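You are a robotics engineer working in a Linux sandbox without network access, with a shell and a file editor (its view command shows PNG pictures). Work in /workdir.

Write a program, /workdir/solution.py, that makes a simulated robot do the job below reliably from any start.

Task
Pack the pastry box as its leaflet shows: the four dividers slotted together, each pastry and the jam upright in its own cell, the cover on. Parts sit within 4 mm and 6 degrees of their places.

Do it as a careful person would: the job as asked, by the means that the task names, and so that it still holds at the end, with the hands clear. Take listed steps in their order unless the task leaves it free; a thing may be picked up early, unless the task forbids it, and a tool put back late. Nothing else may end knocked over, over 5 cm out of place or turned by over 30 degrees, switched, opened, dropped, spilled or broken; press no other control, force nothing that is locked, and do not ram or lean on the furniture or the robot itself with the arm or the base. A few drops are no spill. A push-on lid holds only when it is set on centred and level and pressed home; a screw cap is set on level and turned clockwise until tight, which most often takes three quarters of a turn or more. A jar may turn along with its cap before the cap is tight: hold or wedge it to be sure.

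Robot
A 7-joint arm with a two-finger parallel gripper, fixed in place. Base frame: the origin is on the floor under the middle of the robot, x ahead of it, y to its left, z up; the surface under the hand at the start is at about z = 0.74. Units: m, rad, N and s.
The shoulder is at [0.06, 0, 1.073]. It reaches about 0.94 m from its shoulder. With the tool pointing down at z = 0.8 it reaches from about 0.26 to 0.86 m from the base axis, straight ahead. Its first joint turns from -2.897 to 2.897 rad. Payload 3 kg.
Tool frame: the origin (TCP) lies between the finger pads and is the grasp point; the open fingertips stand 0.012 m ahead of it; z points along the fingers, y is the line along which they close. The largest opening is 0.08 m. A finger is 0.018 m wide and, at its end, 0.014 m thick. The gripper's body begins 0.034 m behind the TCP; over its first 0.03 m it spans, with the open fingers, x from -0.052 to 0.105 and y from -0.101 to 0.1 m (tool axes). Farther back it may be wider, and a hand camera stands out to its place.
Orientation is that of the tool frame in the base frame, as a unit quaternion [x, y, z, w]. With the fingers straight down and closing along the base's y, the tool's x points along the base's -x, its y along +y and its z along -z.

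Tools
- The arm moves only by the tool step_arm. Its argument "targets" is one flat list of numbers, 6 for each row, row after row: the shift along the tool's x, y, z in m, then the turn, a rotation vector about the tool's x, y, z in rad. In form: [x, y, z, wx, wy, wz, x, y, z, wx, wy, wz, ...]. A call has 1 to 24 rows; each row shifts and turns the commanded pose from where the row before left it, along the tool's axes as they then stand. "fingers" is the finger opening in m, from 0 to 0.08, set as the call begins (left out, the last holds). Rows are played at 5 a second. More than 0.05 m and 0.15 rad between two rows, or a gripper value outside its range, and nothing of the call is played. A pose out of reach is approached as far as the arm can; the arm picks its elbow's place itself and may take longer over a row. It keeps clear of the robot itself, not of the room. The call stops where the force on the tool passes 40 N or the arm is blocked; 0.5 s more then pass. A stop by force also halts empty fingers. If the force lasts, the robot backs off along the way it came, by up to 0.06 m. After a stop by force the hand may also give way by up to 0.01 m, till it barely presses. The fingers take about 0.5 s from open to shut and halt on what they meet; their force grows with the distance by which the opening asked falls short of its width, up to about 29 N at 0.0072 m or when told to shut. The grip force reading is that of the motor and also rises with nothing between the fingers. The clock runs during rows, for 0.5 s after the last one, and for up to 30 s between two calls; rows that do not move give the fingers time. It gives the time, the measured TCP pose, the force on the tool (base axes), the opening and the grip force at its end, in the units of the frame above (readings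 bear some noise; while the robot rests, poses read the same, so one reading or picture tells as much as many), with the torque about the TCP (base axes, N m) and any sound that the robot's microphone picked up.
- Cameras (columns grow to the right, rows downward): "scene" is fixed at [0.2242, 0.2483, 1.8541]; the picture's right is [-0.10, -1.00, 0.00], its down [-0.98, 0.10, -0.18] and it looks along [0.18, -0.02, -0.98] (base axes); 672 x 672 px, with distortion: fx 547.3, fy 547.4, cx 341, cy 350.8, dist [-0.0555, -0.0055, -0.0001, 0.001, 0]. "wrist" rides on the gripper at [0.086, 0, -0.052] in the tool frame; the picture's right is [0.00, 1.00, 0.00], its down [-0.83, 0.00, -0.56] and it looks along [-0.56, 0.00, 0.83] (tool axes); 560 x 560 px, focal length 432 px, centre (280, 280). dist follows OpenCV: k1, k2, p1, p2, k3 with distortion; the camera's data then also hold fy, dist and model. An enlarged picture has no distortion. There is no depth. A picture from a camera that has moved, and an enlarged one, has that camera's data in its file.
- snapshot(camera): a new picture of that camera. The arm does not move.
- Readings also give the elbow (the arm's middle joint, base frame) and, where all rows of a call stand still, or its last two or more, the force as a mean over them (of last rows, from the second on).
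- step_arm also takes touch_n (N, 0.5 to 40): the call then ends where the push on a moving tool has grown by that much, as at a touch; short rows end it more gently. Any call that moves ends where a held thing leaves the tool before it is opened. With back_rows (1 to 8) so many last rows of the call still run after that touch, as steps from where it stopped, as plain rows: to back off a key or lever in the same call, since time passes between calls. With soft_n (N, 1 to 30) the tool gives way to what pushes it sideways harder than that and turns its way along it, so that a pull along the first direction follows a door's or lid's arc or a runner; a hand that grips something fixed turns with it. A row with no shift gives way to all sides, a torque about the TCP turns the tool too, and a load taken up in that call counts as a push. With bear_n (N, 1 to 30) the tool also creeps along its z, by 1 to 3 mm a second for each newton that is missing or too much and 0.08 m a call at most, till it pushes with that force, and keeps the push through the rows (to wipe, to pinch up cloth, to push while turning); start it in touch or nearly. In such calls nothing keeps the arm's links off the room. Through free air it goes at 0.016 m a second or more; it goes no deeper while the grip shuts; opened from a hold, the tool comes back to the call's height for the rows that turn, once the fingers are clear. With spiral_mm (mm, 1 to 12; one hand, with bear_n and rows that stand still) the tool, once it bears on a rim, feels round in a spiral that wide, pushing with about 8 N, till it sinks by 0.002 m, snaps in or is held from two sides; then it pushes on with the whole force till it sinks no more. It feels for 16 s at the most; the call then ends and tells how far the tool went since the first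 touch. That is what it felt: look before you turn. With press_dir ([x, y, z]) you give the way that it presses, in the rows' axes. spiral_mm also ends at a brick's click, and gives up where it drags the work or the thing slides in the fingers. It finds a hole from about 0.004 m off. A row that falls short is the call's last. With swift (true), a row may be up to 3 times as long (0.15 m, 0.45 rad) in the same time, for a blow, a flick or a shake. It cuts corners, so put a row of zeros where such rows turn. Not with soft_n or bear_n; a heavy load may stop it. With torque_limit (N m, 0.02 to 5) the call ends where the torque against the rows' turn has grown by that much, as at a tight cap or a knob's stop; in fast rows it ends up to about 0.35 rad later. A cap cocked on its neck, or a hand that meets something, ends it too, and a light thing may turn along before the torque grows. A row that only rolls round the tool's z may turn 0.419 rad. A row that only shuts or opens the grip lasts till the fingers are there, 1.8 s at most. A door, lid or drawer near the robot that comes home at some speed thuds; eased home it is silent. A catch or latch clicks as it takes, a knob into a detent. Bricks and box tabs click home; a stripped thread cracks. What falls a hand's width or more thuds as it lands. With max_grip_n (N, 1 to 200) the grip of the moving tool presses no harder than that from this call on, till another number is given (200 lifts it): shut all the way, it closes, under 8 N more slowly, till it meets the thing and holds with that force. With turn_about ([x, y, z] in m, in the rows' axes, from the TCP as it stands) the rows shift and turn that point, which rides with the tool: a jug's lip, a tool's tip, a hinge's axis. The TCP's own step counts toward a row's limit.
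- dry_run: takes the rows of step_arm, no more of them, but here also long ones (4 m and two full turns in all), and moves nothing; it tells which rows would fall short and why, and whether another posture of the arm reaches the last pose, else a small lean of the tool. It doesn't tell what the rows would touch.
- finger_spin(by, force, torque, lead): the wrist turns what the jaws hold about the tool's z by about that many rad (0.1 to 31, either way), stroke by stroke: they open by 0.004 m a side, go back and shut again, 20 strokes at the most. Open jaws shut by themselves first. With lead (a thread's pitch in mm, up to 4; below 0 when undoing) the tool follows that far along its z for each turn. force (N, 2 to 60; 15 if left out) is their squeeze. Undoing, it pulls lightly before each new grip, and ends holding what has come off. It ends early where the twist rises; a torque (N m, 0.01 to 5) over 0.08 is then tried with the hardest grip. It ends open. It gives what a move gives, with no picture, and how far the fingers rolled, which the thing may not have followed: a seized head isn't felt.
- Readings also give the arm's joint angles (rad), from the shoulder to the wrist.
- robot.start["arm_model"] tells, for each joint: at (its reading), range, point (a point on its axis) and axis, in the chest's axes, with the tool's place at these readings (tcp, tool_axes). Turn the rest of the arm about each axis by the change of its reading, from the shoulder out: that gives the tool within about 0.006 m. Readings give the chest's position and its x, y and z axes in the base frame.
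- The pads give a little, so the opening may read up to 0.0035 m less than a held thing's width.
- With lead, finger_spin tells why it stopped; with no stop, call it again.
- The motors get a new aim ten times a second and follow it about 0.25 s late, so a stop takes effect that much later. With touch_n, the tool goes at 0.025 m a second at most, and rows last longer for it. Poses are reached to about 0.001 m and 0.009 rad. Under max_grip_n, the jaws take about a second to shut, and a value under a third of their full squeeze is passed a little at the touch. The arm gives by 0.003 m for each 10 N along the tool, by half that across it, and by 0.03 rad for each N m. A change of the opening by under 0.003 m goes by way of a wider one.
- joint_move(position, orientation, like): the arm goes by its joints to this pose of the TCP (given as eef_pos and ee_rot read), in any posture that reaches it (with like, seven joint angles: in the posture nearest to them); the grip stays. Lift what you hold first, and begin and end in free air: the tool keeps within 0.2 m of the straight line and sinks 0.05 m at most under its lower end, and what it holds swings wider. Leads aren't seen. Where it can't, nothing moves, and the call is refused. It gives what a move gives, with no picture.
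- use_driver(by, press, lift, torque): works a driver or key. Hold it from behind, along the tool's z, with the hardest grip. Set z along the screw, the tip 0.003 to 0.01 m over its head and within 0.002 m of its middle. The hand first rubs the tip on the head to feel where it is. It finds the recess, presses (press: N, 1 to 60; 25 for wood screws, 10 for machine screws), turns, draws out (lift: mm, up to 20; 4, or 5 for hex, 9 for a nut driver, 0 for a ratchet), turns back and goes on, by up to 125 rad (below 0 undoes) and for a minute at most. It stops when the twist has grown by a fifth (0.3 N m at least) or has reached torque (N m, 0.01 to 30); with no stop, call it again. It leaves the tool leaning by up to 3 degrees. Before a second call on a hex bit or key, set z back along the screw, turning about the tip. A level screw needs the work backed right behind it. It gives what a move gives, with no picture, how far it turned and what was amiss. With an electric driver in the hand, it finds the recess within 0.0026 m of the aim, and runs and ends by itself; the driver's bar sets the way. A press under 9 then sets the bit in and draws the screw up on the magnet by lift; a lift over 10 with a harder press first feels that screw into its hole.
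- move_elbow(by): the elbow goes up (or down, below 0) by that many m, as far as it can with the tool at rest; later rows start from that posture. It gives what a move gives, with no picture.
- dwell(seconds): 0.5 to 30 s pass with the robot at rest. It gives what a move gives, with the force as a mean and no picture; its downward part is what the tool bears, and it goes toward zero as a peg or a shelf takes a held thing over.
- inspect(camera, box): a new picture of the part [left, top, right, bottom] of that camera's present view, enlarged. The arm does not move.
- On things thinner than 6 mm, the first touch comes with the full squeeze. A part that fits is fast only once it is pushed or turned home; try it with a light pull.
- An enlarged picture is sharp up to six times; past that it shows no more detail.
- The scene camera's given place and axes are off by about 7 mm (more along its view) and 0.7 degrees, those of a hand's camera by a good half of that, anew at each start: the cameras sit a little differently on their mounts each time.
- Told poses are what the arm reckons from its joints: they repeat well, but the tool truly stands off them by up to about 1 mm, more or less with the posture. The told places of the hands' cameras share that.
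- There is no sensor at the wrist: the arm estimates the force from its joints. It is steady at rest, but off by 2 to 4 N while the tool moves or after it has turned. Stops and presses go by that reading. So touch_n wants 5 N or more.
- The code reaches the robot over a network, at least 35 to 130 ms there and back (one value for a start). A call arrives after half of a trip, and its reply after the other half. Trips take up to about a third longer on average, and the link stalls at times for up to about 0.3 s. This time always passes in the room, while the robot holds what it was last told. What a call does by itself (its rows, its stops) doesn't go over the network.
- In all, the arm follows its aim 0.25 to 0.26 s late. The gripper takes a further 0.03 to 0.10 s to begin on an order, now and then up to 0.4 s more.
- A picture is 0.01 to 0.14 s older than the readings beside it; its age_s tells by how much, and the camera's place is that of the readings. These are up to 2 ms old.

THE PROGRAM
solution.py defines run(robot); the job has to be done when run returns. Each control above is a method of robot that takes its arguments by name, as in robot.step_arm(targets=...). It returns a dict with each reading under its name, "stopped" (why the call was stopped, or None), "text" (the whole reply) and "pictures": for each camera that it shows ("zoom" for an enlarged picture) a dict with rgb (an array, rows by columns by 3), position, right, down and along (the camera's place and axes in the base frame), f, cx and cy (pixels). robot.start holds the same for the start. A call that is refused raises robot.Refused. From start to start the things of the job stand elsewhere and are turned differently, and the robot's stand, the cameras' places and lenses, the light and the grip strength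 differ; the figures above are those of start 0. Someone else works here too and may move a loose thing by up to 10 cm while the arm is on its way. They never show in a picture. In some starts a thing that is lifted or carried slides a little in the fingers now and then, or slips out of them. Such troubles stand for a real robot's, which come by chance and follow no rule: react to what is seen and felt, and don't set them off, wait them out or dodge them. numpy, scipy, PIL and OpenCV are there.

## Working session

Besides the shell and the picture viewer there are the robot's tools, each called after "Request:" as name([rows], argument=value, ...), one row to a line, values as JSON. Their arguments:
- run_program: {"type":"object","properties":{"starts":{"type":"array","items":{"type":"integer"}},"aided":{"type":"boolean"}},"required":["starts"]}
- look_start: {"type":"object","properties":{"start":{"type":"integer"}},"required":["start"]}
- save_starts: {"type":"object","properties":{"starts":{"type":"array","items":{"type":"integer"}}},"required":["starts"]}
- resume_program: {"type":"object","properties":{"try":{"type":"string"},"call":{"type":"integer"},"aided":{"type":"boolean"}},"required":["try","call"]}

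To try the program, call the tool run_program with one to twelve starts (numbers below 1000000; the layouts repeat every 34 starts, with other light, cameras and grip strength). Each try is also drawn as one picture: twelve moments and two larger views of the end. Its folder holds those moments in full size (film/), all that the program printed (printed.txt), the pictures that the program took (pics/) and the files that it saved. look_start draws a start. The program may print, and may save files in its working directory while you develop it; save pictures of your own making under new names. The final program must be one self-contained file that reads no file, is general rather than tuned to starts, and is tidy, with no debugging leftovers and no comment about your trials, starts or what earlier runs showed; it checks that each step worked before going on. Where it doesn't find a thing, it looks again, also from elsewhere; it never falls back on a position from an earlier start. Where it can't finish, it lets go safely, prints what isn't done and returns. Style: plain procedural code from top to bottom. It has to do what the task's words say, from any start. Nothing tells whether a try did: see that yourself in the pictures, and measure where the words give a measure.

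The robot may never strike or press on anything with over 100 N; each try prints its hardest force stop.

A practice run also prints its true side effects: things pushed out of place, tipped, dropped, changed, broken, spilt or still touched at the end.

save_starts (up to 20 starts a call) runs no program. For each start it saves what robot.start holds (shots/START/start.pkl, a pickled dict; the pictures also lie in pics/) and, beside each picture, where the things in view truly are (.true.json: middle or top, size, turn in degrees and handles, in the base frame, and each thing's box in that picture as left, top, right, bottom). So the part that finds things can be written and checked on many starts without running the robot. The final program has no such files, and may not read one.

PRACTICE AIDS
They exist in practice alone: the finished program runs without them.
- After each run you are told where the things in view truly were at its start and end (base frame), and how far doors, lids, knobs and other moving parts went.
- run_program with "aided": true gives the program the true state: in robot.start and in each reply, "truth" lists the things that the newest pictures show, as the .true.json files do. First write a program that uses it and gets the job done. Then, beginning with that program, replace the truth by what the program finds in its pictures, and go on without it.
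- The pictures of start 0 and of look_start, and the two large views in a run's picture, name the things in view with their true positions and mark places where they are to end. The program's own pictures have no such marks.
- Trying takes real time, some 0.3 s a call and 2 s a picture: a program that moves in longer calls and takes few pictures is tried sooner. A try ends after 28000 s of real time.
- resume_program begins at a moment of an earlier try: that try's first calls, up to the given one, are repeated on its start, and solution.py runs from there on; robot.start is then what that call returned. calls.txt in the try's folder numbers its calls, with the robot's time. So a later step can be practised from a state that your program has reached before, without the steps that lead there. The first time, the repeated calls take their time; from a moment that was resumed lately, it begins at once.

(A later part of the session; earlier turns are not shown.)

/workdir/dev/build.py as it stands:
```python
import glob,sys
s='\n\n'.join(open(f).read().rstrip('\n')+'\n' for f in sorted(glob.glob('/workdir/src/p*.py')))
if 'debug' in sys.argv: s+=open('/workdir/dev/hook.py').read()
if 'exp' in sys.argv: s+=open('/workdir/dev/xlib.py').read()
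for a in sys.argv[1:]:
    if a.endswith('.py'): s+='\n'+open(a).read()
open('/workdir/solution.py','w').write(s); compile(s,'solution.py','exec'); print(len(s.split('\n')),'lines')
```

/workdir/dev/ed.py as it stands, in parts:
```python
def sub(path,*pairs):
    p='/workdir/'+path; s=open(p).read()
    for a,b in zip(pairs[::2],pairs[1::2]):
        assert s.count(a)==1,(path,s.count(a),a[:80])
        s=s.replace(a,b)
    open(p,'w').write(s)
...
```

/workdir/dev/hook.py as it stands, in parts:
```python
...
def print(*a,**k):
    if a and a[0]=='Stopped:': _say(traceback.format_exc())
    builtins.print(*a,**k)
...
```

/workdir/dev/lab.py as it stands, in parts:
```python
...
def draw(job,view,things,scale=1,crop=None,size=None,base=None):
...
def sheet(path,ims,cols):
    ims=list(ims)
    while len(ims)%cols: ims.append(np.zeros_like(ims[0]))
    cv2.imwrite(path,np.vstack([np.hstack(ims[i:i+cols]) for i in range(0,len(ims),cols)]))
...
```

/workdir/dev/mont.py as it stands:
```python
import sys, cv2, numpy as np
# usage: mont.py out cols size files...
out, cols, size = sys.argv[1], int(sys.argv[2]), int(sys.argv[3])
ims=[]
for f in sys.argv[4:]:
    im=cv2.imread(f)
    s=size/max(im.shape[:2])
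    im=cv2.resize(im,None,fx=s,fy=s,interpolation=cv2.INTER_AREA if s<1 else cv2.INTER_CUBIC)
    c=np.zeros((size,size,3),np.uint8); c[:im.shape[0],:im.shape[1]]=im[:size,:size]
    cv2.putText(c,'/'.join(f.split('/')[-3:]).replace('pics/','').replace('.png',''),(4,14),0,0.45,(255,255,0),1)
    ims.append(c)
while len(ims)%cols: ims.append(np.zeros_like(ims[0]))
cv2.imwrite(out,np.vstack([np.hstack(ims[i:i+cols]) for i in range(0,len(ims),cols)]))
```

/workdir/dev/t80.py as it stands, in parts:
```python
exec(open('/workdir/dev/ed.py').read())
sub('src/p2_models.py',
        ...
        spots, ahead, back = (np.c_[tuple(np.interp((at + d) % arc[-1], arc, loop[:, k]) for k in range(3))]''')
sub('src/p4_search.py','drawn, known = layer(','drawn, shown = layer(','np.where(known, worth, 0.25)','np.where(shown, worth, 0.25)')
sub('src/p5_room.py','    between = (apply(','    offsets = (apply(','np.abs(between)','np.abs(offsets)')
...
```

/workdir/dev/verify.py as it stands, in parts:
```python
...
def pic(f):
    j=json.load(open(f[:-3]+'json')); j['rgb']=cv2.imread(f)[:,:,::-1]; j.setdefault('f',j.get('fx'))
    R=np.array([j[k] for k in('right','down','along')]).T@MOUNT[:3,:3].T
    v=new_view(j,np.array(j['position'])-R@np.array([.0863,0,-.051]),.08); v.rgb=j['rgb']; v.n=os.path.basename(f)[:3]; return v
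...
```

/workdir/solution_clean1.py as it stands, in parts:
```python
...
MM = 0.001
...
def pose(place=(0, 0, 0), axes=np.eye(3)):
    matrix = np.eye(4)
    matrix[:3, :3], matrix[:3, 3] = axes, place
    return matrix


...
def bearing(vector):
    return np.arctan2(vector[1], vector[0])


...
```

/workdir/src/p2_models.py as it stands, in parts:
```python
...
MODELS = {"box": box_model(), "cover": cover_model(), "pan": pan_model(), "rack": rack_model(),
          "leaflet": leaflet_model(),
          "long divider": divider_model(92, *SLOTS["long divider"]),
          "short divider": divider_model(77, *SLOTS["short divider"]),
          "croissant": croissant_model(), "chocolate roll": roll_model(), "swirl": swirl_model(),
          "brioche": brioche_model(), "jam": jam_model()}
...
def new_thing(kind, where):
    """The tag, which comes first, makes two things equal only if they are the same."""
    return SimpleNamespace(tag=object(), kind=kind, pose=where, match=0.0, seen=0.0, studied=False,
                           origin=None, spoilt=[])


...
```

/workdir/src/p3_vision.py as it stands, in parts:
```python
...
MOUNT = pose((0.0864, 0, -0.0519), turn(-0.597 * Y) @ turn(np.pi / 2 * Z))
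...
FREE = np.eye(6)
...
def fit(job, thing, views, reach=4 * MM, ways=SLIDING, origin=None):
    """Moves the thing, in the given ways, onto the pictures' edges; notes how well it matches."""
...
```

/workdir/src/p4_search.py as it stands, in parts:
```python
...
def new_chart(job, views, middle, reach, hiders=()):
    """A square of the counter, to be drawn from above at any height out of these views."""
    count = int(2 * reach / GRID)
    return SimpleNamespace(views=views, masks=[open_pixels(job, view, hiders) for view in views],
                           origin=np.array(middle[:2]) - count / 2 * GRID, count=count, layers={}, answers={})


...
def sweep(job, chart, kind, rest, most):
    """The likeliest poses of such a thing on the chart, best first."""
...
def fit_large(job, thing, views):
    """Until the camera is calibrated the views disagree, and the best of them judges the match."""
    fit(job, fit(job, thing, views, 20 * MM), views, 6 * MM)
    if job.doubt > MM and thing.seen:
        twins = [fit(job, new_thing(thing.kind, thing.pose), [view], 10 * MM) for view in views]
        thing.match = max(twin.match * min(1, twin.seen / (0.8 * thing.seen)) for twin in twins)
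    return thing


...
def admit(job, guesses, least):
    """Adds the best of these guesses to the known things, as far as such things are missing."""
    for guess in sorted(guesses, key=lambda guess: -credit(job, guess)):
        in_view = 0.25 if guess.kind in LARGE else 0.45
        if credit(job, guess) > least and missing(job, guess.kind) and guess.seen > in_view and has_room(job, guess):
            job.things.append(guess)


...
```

```bash
cd /workdir && ls runs/034_start6813/pics/*_wrist.png | head -24 | tr '\n' ' '; python dev/mont.py view/a.png 6 270 $(ls runs/034_start6813/pics/*_wrist.png | head -24)
```

```text
runs/034_start6813/pics/000_wrist.png runs/034_start6813/pics/006_wrist.png runs/034_start6813/pics/009_wrist.png runs/034_start6813/pics/014_wrist.png runs/034_start6813/pics/019_wrist.png runs/034_start6813/pics/024_wrist.png runs/034_start6813/pics/028_wrist.png runs/034_start6813/pics/031_wrist.png runs/034_start6813/pics/033_wrist.png runs/034_start6813/pics/036_wrist.png runs/034_start6813/pics/038_wrist.png runs/034_start6813/pics/041_wrist.png runs/034_start6813/pics/048_wrist.png runs/034_start6813/pics/050_wrist.png runs/034_start6813/pics/053_wrist.png runs/034_start6813/pics/055_wrist.png runs/034_start6813/pics/058_wrist.png runs/034_start6813/pics/060_wrist.png runs/034_start6813/pics/063_wrist.png runs/034_start6813/pics/065_wrist.png runs/034_start6813/pics/073_wrist.png runs/034_start6813/pics/075_wrist.png runs/034_start6813/pics/078_wrist.png runs/034_start6813/pics/080_wrist.png 
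```

View /workdir/view/a.png

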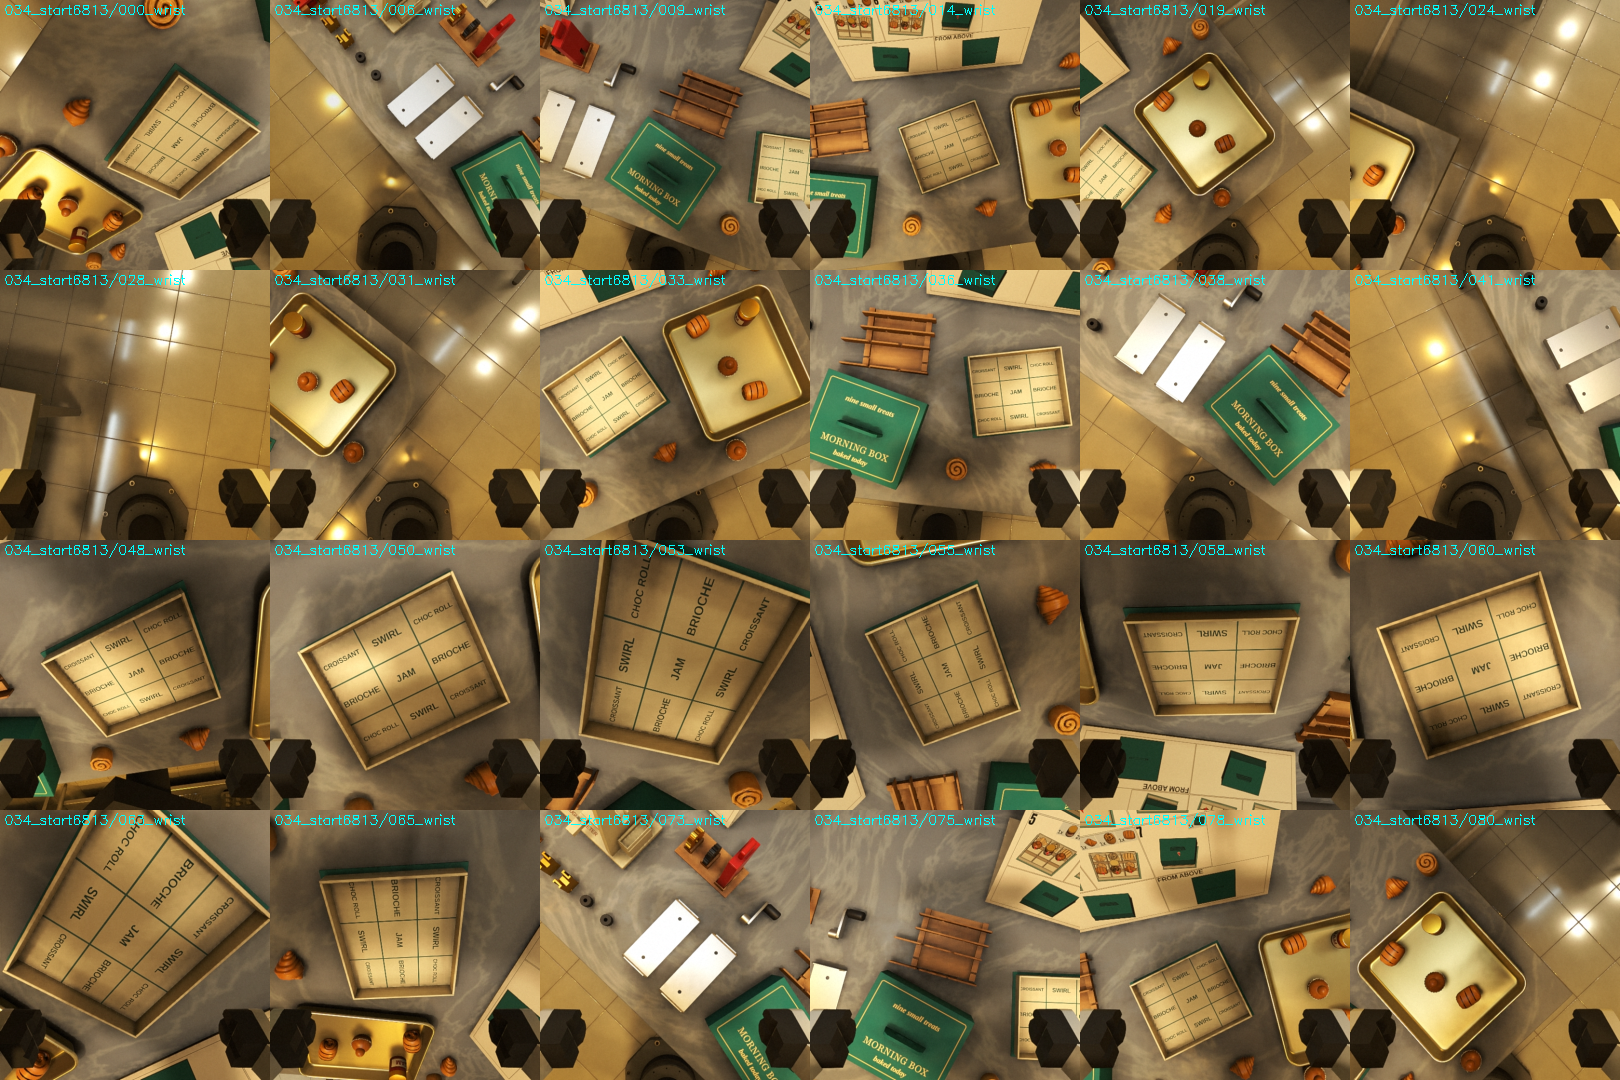

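```bash
cd /workdir && python - <<'E'
s=open('dev/verify.py').read()
open('dev/picv.py','w').write(s[:s.index('ims=[]')])
E
cat > dev/t81.py <<'E'
exec(open('/workdir/dev/picv.py').read())
for d in sorted(glob.glob('/workdir/runs/034*')):
    F=sorted(glob.glob(d+'/pics/*_wrist.png'),key=lambda f:int(os.path.basename(f).split('_')[0])); first=[pic(f) for f in F[1:6]]
    job=SimpleNamespace(mount=MOUNT.copy(),things=[],doubt=.004,table=.74,held=None,lost=[],neutral=np.median([v.usual for v in first[:5]],axis=0))
    chart=new_chart(job,first,(.42,.35),.7); out=''
    for kind in ('leaflet','box','cover'):
        G=sweep(job,chart,kind,MODELS[kind].rests[0],4)
        for g in G[:2]: fit_large(job,g,first)
        out+=' | %s '%kind[:3]+' '.join('%.2f/m%.2f/s%.2f'%(g.score,g.match,g.seen) for g in G[:2])
        admit(job,[g for g in G[:2] if g.score>.5],.6)
    print(d[-4:],out,flush=True)
E
timeout 560 python dev/t81.py
```

```text
6800  | lea 0.94/m0.97/s0.56 0.60/m0.34/s0.51 | box 0.78/m0.83/s0.95 0.56/m0.52/s1.00 | cov 0.99/m0.80/s0.82 0.56/m0.32/s0.84
6803  | lea 0.88/m0.66/s0.77 0.56/m0.37/s0.62 | box 0.70/m0.87/s0.99 0.51/m0.55/s0.90 | cov 0.99/m0.76/s0.82 0.57/m0.28/s0.95
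6806  | lea 0.94/m0.94/s0.67 0.61/m0.14/s0.54 | box 0.70/m0.79/s1.00 0.49/m0.38/s1.00 | cov 0.98/m0.81/s1.00 0.42/m0.24/s0.82
6807  | lea 0.94/m0.94/s0.62 0.64/m0.28/s0.57 | box 0.83/m0.68/s1.00 0.61/m0.50/s0.98 | cov 0.91/m0.63/s0.97 0.45/m0.53/s0.98
6811  | lea 0.99/m0.97/s0.56 0.64/m0.44/s0.45 | box 0.69/m0.88/s1.00 0.48/m0.36/s1.00 | cov 0.99/m0.77/s0.98 0.61/m0.29/s0.98
6813  | lea 0.96/m0.85/s0.74 0.60/m0.34/s0.53 | box 0.68/m0.57/s1.00 0.51/m0.44/s1.00 | cov 0.98/m0.71/s0.99 0.41/m0.42/s1.00
6817  | lea 0.98/m0.83/s0.56 0.60/m0.00/s0.00 | box 0.80/m0.84/s1.00 0.55/m0.83/s1.00 | cov 0.98/m0.89/s1.00 0.45/m0.26/s1.00
6820  | lea 0.95/m0.89/s0.74 0.61/m0.28/s0.64 | box 0.83/m0.91/s0.97 0.57/m0.42/s0.94 | cov 0.99/m0.93/s1.00 0.47/m0.31/s1.00
6823  | lea 0.96/m0.87/s0.74 0.64/m0.42/s0.45 | box 0.80/m0.84/s1.00 0.53/m0.48/s0.97 | cov 0.98/m0.68/s0.94 0.58/m0.29/s1.00
6825  | lea 0.99/m0.84/s0.65 0.99/m0.84/s0.65 | box 0.83/m0.90/s1.00 0.57/m0.48/s1.00 | cov 0.99/m0.89/s1.00 0.46/m0.25/s1.00
6828  | lea 0.98/m0.98/s0.71 0.63/m0.38/s0.52 | box 0.76/m0.83/s1.00 0.53/m0.37/s1.00 | cov 1.00/m0.83/s1.00 0.47/m0.26/s0.99
6832  | lea 0.93/m0.96/s0.55 0.57/m0.34/s0.67 | box 0.68/m0.78/s1.00 0.52/m0.38/s1.00 | cov 1.00/m0.90/s0.96 0.62/m0.41/s0.96
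```

```bash
cd /workdir && cat > dev/t82.py <<'E'
exec(open('/workdir/dev/picv.py').read())
ims=[]
for d in ('034_start6813','034_start6807','034_start6832'):
    F=sorted(glob.glob('runs/'+d+'/pics/*_wrist.png'),key=lambda f:int(os.path.basename(f).split('_')[0])); first=[pic(f) for f in F[1:6]]
    job=SimpleNamespace(mount=MOUNT.copy(),things=[],doubt=.004,table=.74,held=None,lost=[],neutral=np.median([v.usual for v in first[:5]],axis=0))
    chart=new_chart(job,first,(.42,.35),.7)
    for kind in ('box','cover'):
      for g in sweep(job,chart,kind,MODELS[kind].rests[0],1):
        print(d,kind,g.pose[:3,3],np.degrees(bearing(g.pose[:3,0]))); fit_large(job,g,first); print('  ',g.pose[:3,3],np.degrees(bearing(g.pose[:3,0])),g.match)
        for v in first:
            a=fit(job,new_thing(kind,g.pose),[v],10*MM); b=fit(job,new_thing(kind,g.pose),[v],10*MM,FREE[[0,1,2,5]]); c=fit(job,new_thing(kind,a.pose),[v],8*MM,FREE[[0,1,2,5]])
            if a.seen: print('    ',v.n,'%.2f/%.2f'%(a.match,a.seen),err(a,g),'%.2f'%b.match,err(b,g),'%.2f'%c.match,err(c,g))
            if a.seen>.8 and kind=='box': ims.append(draw(job,v,[a],crop=(a.pose[:3,3],.15),size=400))
sheet('view/a.png',ims,3)
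E
timeout 560 python dev/t82.py
```

```text
034_start6813 box [0.5225 0.37   0.74  ] 146.25
   [0.5226 0.3676 0.74  ] 147.5992072585364 0.5712062395640323
     009 0.82/0.48 [ 0.4 -1.   0.  -0.3] 0.88 [-2.2  0.4  6.5 -0.2] 0.88 [-2.2  0.4  6.4 -0.2]
     014 0.57/1.00 [-0.3  0.1  0.  -0.2] 0.76 [-0.3  0.3  8.6 -0.2] 0.75 [-0.3  0.2  8.3 -0.2]
     019 0.80/0.49 [ 1.   2.9  0.  -0.2] 0.88 [ 1.9 -0.4  7.7 -0.2] 0.88 [ 1.9 -0.6  8.1 -0.2]
034_start6813 cover [0.235  0.5025 0.74  ] 121.93548387096774
   [0.2357 0.5016 0.74  ] 121.09031413310582 0.7140882833623524
     006 0.67/0.48 [ 1.4 -0.   0.   0.2] 0.68 [-0.6 -0.1  4.5  0.2] 0.68 [-1.  -0.1  5.3  0.3]
     009 0.71/0.99 [-0.7  0.3  0.   0.1] 0.91 [-0.4  1.2  6.2  0.1] 0.91 [-0.4  1.2  6.1  0.1]
     014 0.69/0.24 [-2.4  3.6  0.   0.6] 0.70 [0.2 2.3 7.6 0.7] 0.69 [-0.4  2.5  5.8  0.6]
034_start6807 box [0.4    0.3375 0.74  ] 50.62500000000001
   [0.4012 0.3361 0.74  ] 51.49545857575255 0.6787830403508864
     009 0.79/0.54 [3.1 0.7 0.  0.1] 0.92 [1.1 2.3 7.5 0.1] 0.92 [1.  2.5 8.1 0.1]
     014 0.68/1.00 [-1.1  0.2  0.   0.1] 0.94 [0.5 0.8 9.7 0.1] 0.94 [0.4 0.8 9.2 0.1]
     019 0.88/0.14 [-5.7  1.3  0.   0.1] 0.91 [-1.2 -0.6  9.4  0.2] 0.88 [-5.3  1.1  0.9  0.1]
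034_start6807 cover [0.1875 0.525  0.74  ] 89.99999999999999
   [0.1861 0.5247 0.74  ] 90.37074827125954 0.6287534546862898
     007 0.70/0.70 [ 3.   0.5  0.  -0.1] 0.78 [0.5 0.2 7.6 0.1] 0.78 [0.6 0.2 7.2 0.2]
     009 0.61/0.97 [-0.5 -3.6  0.   0. ] 0.93 [ 0.2 -1.6  9.2 -0. ] 0.93 [ 0.1 -1.6  9.1 -0. ]
034_start6832 box [0.5375 0.2775 0.74  ] 67.5
   [0.5366 0.2754 0.74  ] 66.14867568116036 0.7842473697134795
     009 0.88/0.63 [2.4 0.5 0.  0.2] 0.88 [ 2.7  0.2 -0.8  0.2] 0.88 [ 2.4  0.4 -0.1  0.2]
     011 0.78/1.00 [-0.4 -0.2  0.   0.2] 0.78 [-0.4 -0.2  0.3  0.2] 0.78 [-0.4 -0.2  0.3  0.2]
     016 0.85/0.16 [-3.1  0.7  0.  -0.1] 0.82 [-2.9 -1.8  4.3  0. ] 0.85 [-3.1  0.2  0.8 -0. ]
034_start6832 cover [0.345 0.405 0.74 ] 46.45161290322581
   [0.3438 0.4037 0.74  ] 45.71591304380833 0.8994699968766077
     006 0.68/0.46 [2.7 1.6 0.  0.3] 0.68 [ 2.8  1.4 -0.4  0.3] 0.68 [ 2.9  1.5 -0.6  0.3]
     009 0.90/0.96 [-0.  -0.1  0.   0.3] 0.91 [-0.1 -0.2 -1.1  0.3] 0.91 [-0.1 -0.2 -1.1  0.3]
     011 0.70/0.34 [-3.4  0.1  0.   0.3] 0.70 [-3.7  0.3 -1.1  0.2] 0.70 [-3.4  0.1 -0.2  0.2]
```

View /workdir/view/a.png

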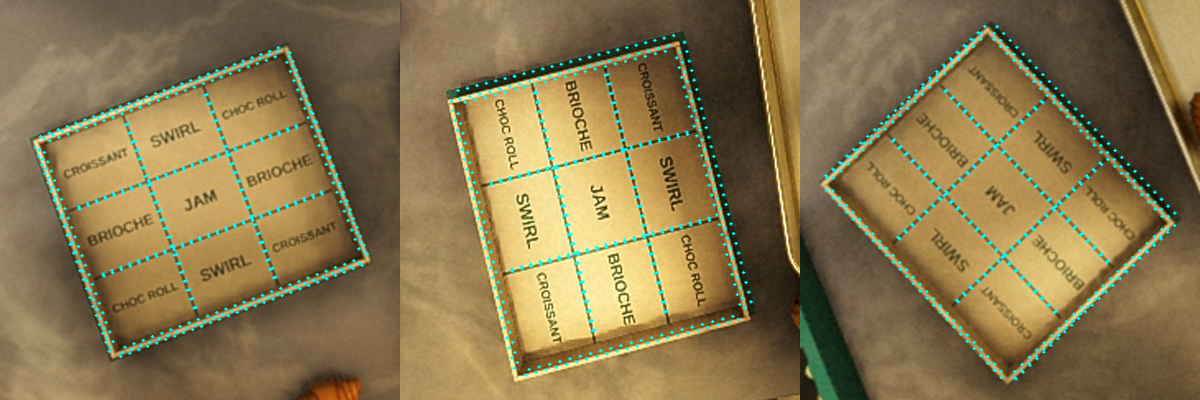

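```bash
cd /workdir && python - <<'E'
exec(open('/workdir/dev/ed.py').read())
sub('src/p4_search.py','''"""Until the camera is calibrated the views disagree, and the best of them judges the match."""''','''"""Until the camera is calibrated the views disagree, even in height, and the best of them judges the match."""''',
"[view], 10 * MM) for view in views]","[view], 10 * MM, FREE[[0, 1, 2, 5]]) for view in views]")
sub('dev/verify.py',"ims=[]","ims=[]")
E
timeout 280 python dev/t81.py; timeout 280 python dev/verify.py 034
```

```text
6800  | lea 0.94/m0.97/s0.56 0.60/m0.34/s0.51 | box 0.78/m0.85/s0.95 0.56/m0.51/s1.00 | cov 0.99/m0.89/s0.82 0.56/m0.32/s0.84
6803  | lea 0.88/m0.98/s0.77 0.56/m0.35/s0.62 | box 0.70/m0.90/s0.99 0.51/m0.55/s0.90 | cov 0.99/m0.78/s0.82 0.57/m0.28/s0.95
6806  | lea 0.94/m0.98/s0.67 0.61/m0.16/s0.54 | box 0.70/m0.85/s1.00 0.49/m0.38/s1.00 | cov 0.98/m0.89/s1.00 0.42/m0.25/s0.82
6807  | lea 0.94/m0.96/s0.62 0.64/m0.23/s0.57 | box 0.83/m0.94/s1.00 0.61/m0.61/s0.98 | cov 0.91/m0.93/s0.97 0.45/m0.54/s0.98
6811  | lea 0.99/m0.97/s0.56 0.64/m0.44/s0.45 | box 0.69/m0.89/s1.00 0.48/m0.44/s1.00 | cov 0.99/m0.77/s0.98 0.61/m0.30/s0.98
6813  | lea 0.96/m0.91/s0.74 0.60/m0.34/s0.53 | box 0.68/m0.76/s1.00 0.51/m0.52/s1.00 | cov 0.98/m0.91/s0.99 0.41/m0.42/s1.00
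6817  | lea 0.98/m0.97/s0.56 0.60/m0.00/s0.00 | box 0.80/m0.84/s1.00 0.55/m0.84/s1.00 | cov 0.98/m0.91/s1.00 0.45/m0.26/s1.00
6820  | lea 0.95/m0.98/s0.74 0.61/m0.28/s0.64 | box 0.83/m0.92/s0.97 0.57/m0.42/s0.94 | cov 0.99/m0.95/s1.00 0.47/m0.31/s1.00
6823  | lea 0.96/m0.98/s0.74 0.64/m0.42/s0.45 | box 0.80/m0.91/s1.00 0.53/m0.48/s0.97 | cov 0.98/m0.93/s0.94 0.58/m0.32/s1.00
6825  | lea 0.99/m0.98/s0.65 0.99/m0.98/s0.65 | box 0.83/m0.93/s1.00 0.57/m0.48/s1.00 | cov 0.99/m0.93/s1.00 0.46/m0.24/s1.00
6828  | lea 0.98/m0.98/s0.71 0.63/m0.50/s0.52 | box 0.76/m0.86/s1.00 0.53/m0.40/s1.00 | cov 1.00/m0.96/s1.00 0.47/m0.27/s0.99
6832  | lea 0.93/m0.96/s0.55 0.57/m0.34/s0.67 | box 0.68/m0.78/s1.00 0.52/m0.46/s1.00 | cov 1.00/m0.91/s0.96 0.62/m0.41/s0.96
034_start6800 ['390', '387'] worst 1.5 mm (short divider), 1.9 deg (croissant), match 0.78 (swirl)
034_start6803 ['438', '434'] worst 1.5 mm (croissant), 1.4 deg (chocolate roll), match 0.75 (long divider)
034_start6806 ['415', '412'] worst 1.2 mm (short divider), 0.9 deg (chocolate roll), match 0.74 (swirl)
034_start6807 ['520', '517'] worst 1.5 mm (long divider), 1.2 deg (croissant), match 0.74 (swirl)
034_start6811 ['444', '441'] worst 2.7 mm (jam), 1.1 deg (croissant), match 0.73 (swirl)
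034_start6813 ['582', '579'] worst 1.7 mm (short divider), 2.4 deg (croissant), match 0.72 (long divider)
034_start6817 ['397', '394'] worst 1.5 mm (chocolate roll), 1.3 deg (chocolate roll), match 0.77 (short divider)
034_start6820 ['499', '494'] worst 1.4 mm (short divider), 1.0 deg (chocolate roll), match 0.76 (short divider)
034_start6823 ['490', '487'] worst 2.6 mm (chocolate roll), 1.3 deg (croissant), match 0.77 (long divider)
034_start6825 ['518', '515'] worst 1.3 mm (short divider), 2.1 deg (croissant), match 0.77 (swirl)
034_start6828 ['400', '397'] worst 1.5 mm (croissant), 2.7 deg (croissant), match 0.78 (swirl)
034_start6832 ['455', '452'] worst 1.7 mm (short divider), 1.6 deg (croissant), match 0.73 (swirl)
```

View /workdir/view/a.png

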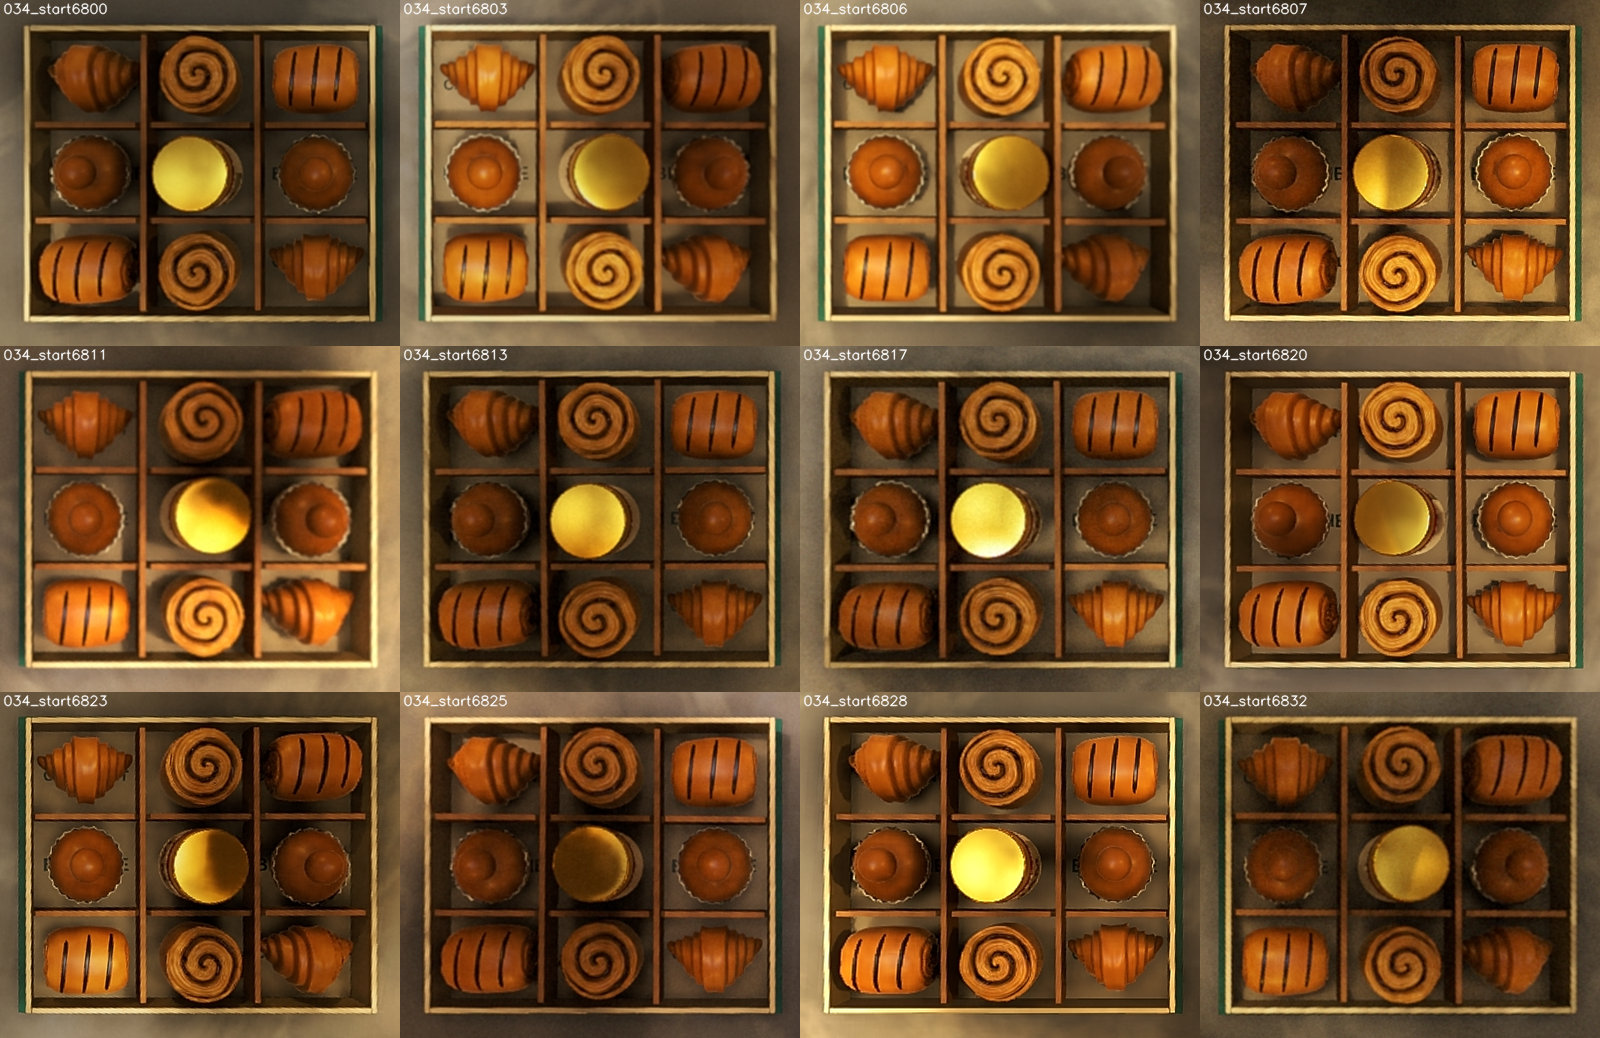

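View /workdir/runs/034_start6813/film.png

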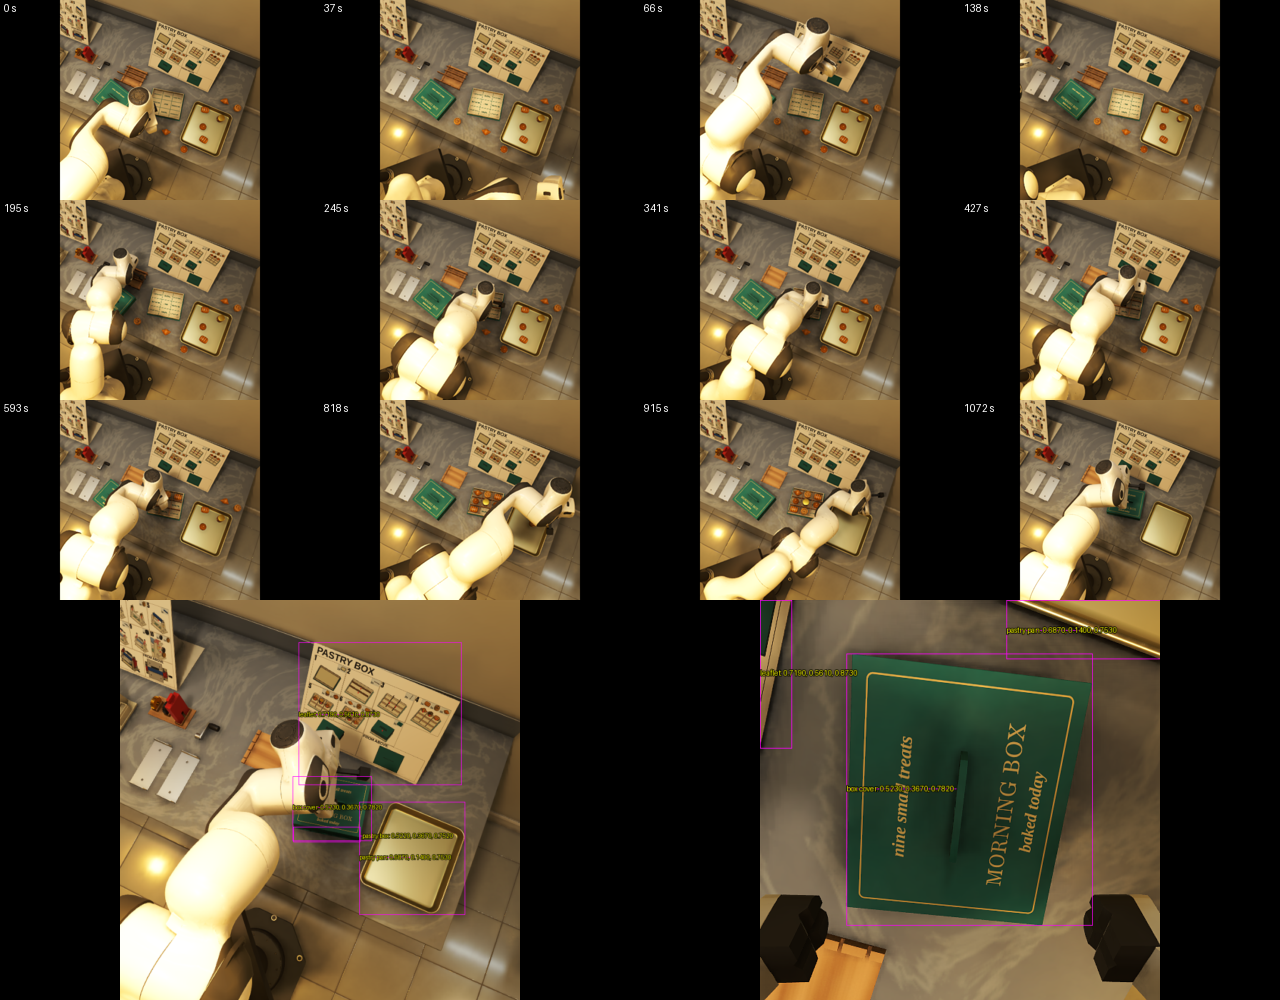

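```bash
cd /workdir && echo "_D.cap=900" > dev/x13.py && python dev/build.py debug dev/x13.py
```

```text
2376 lines
```

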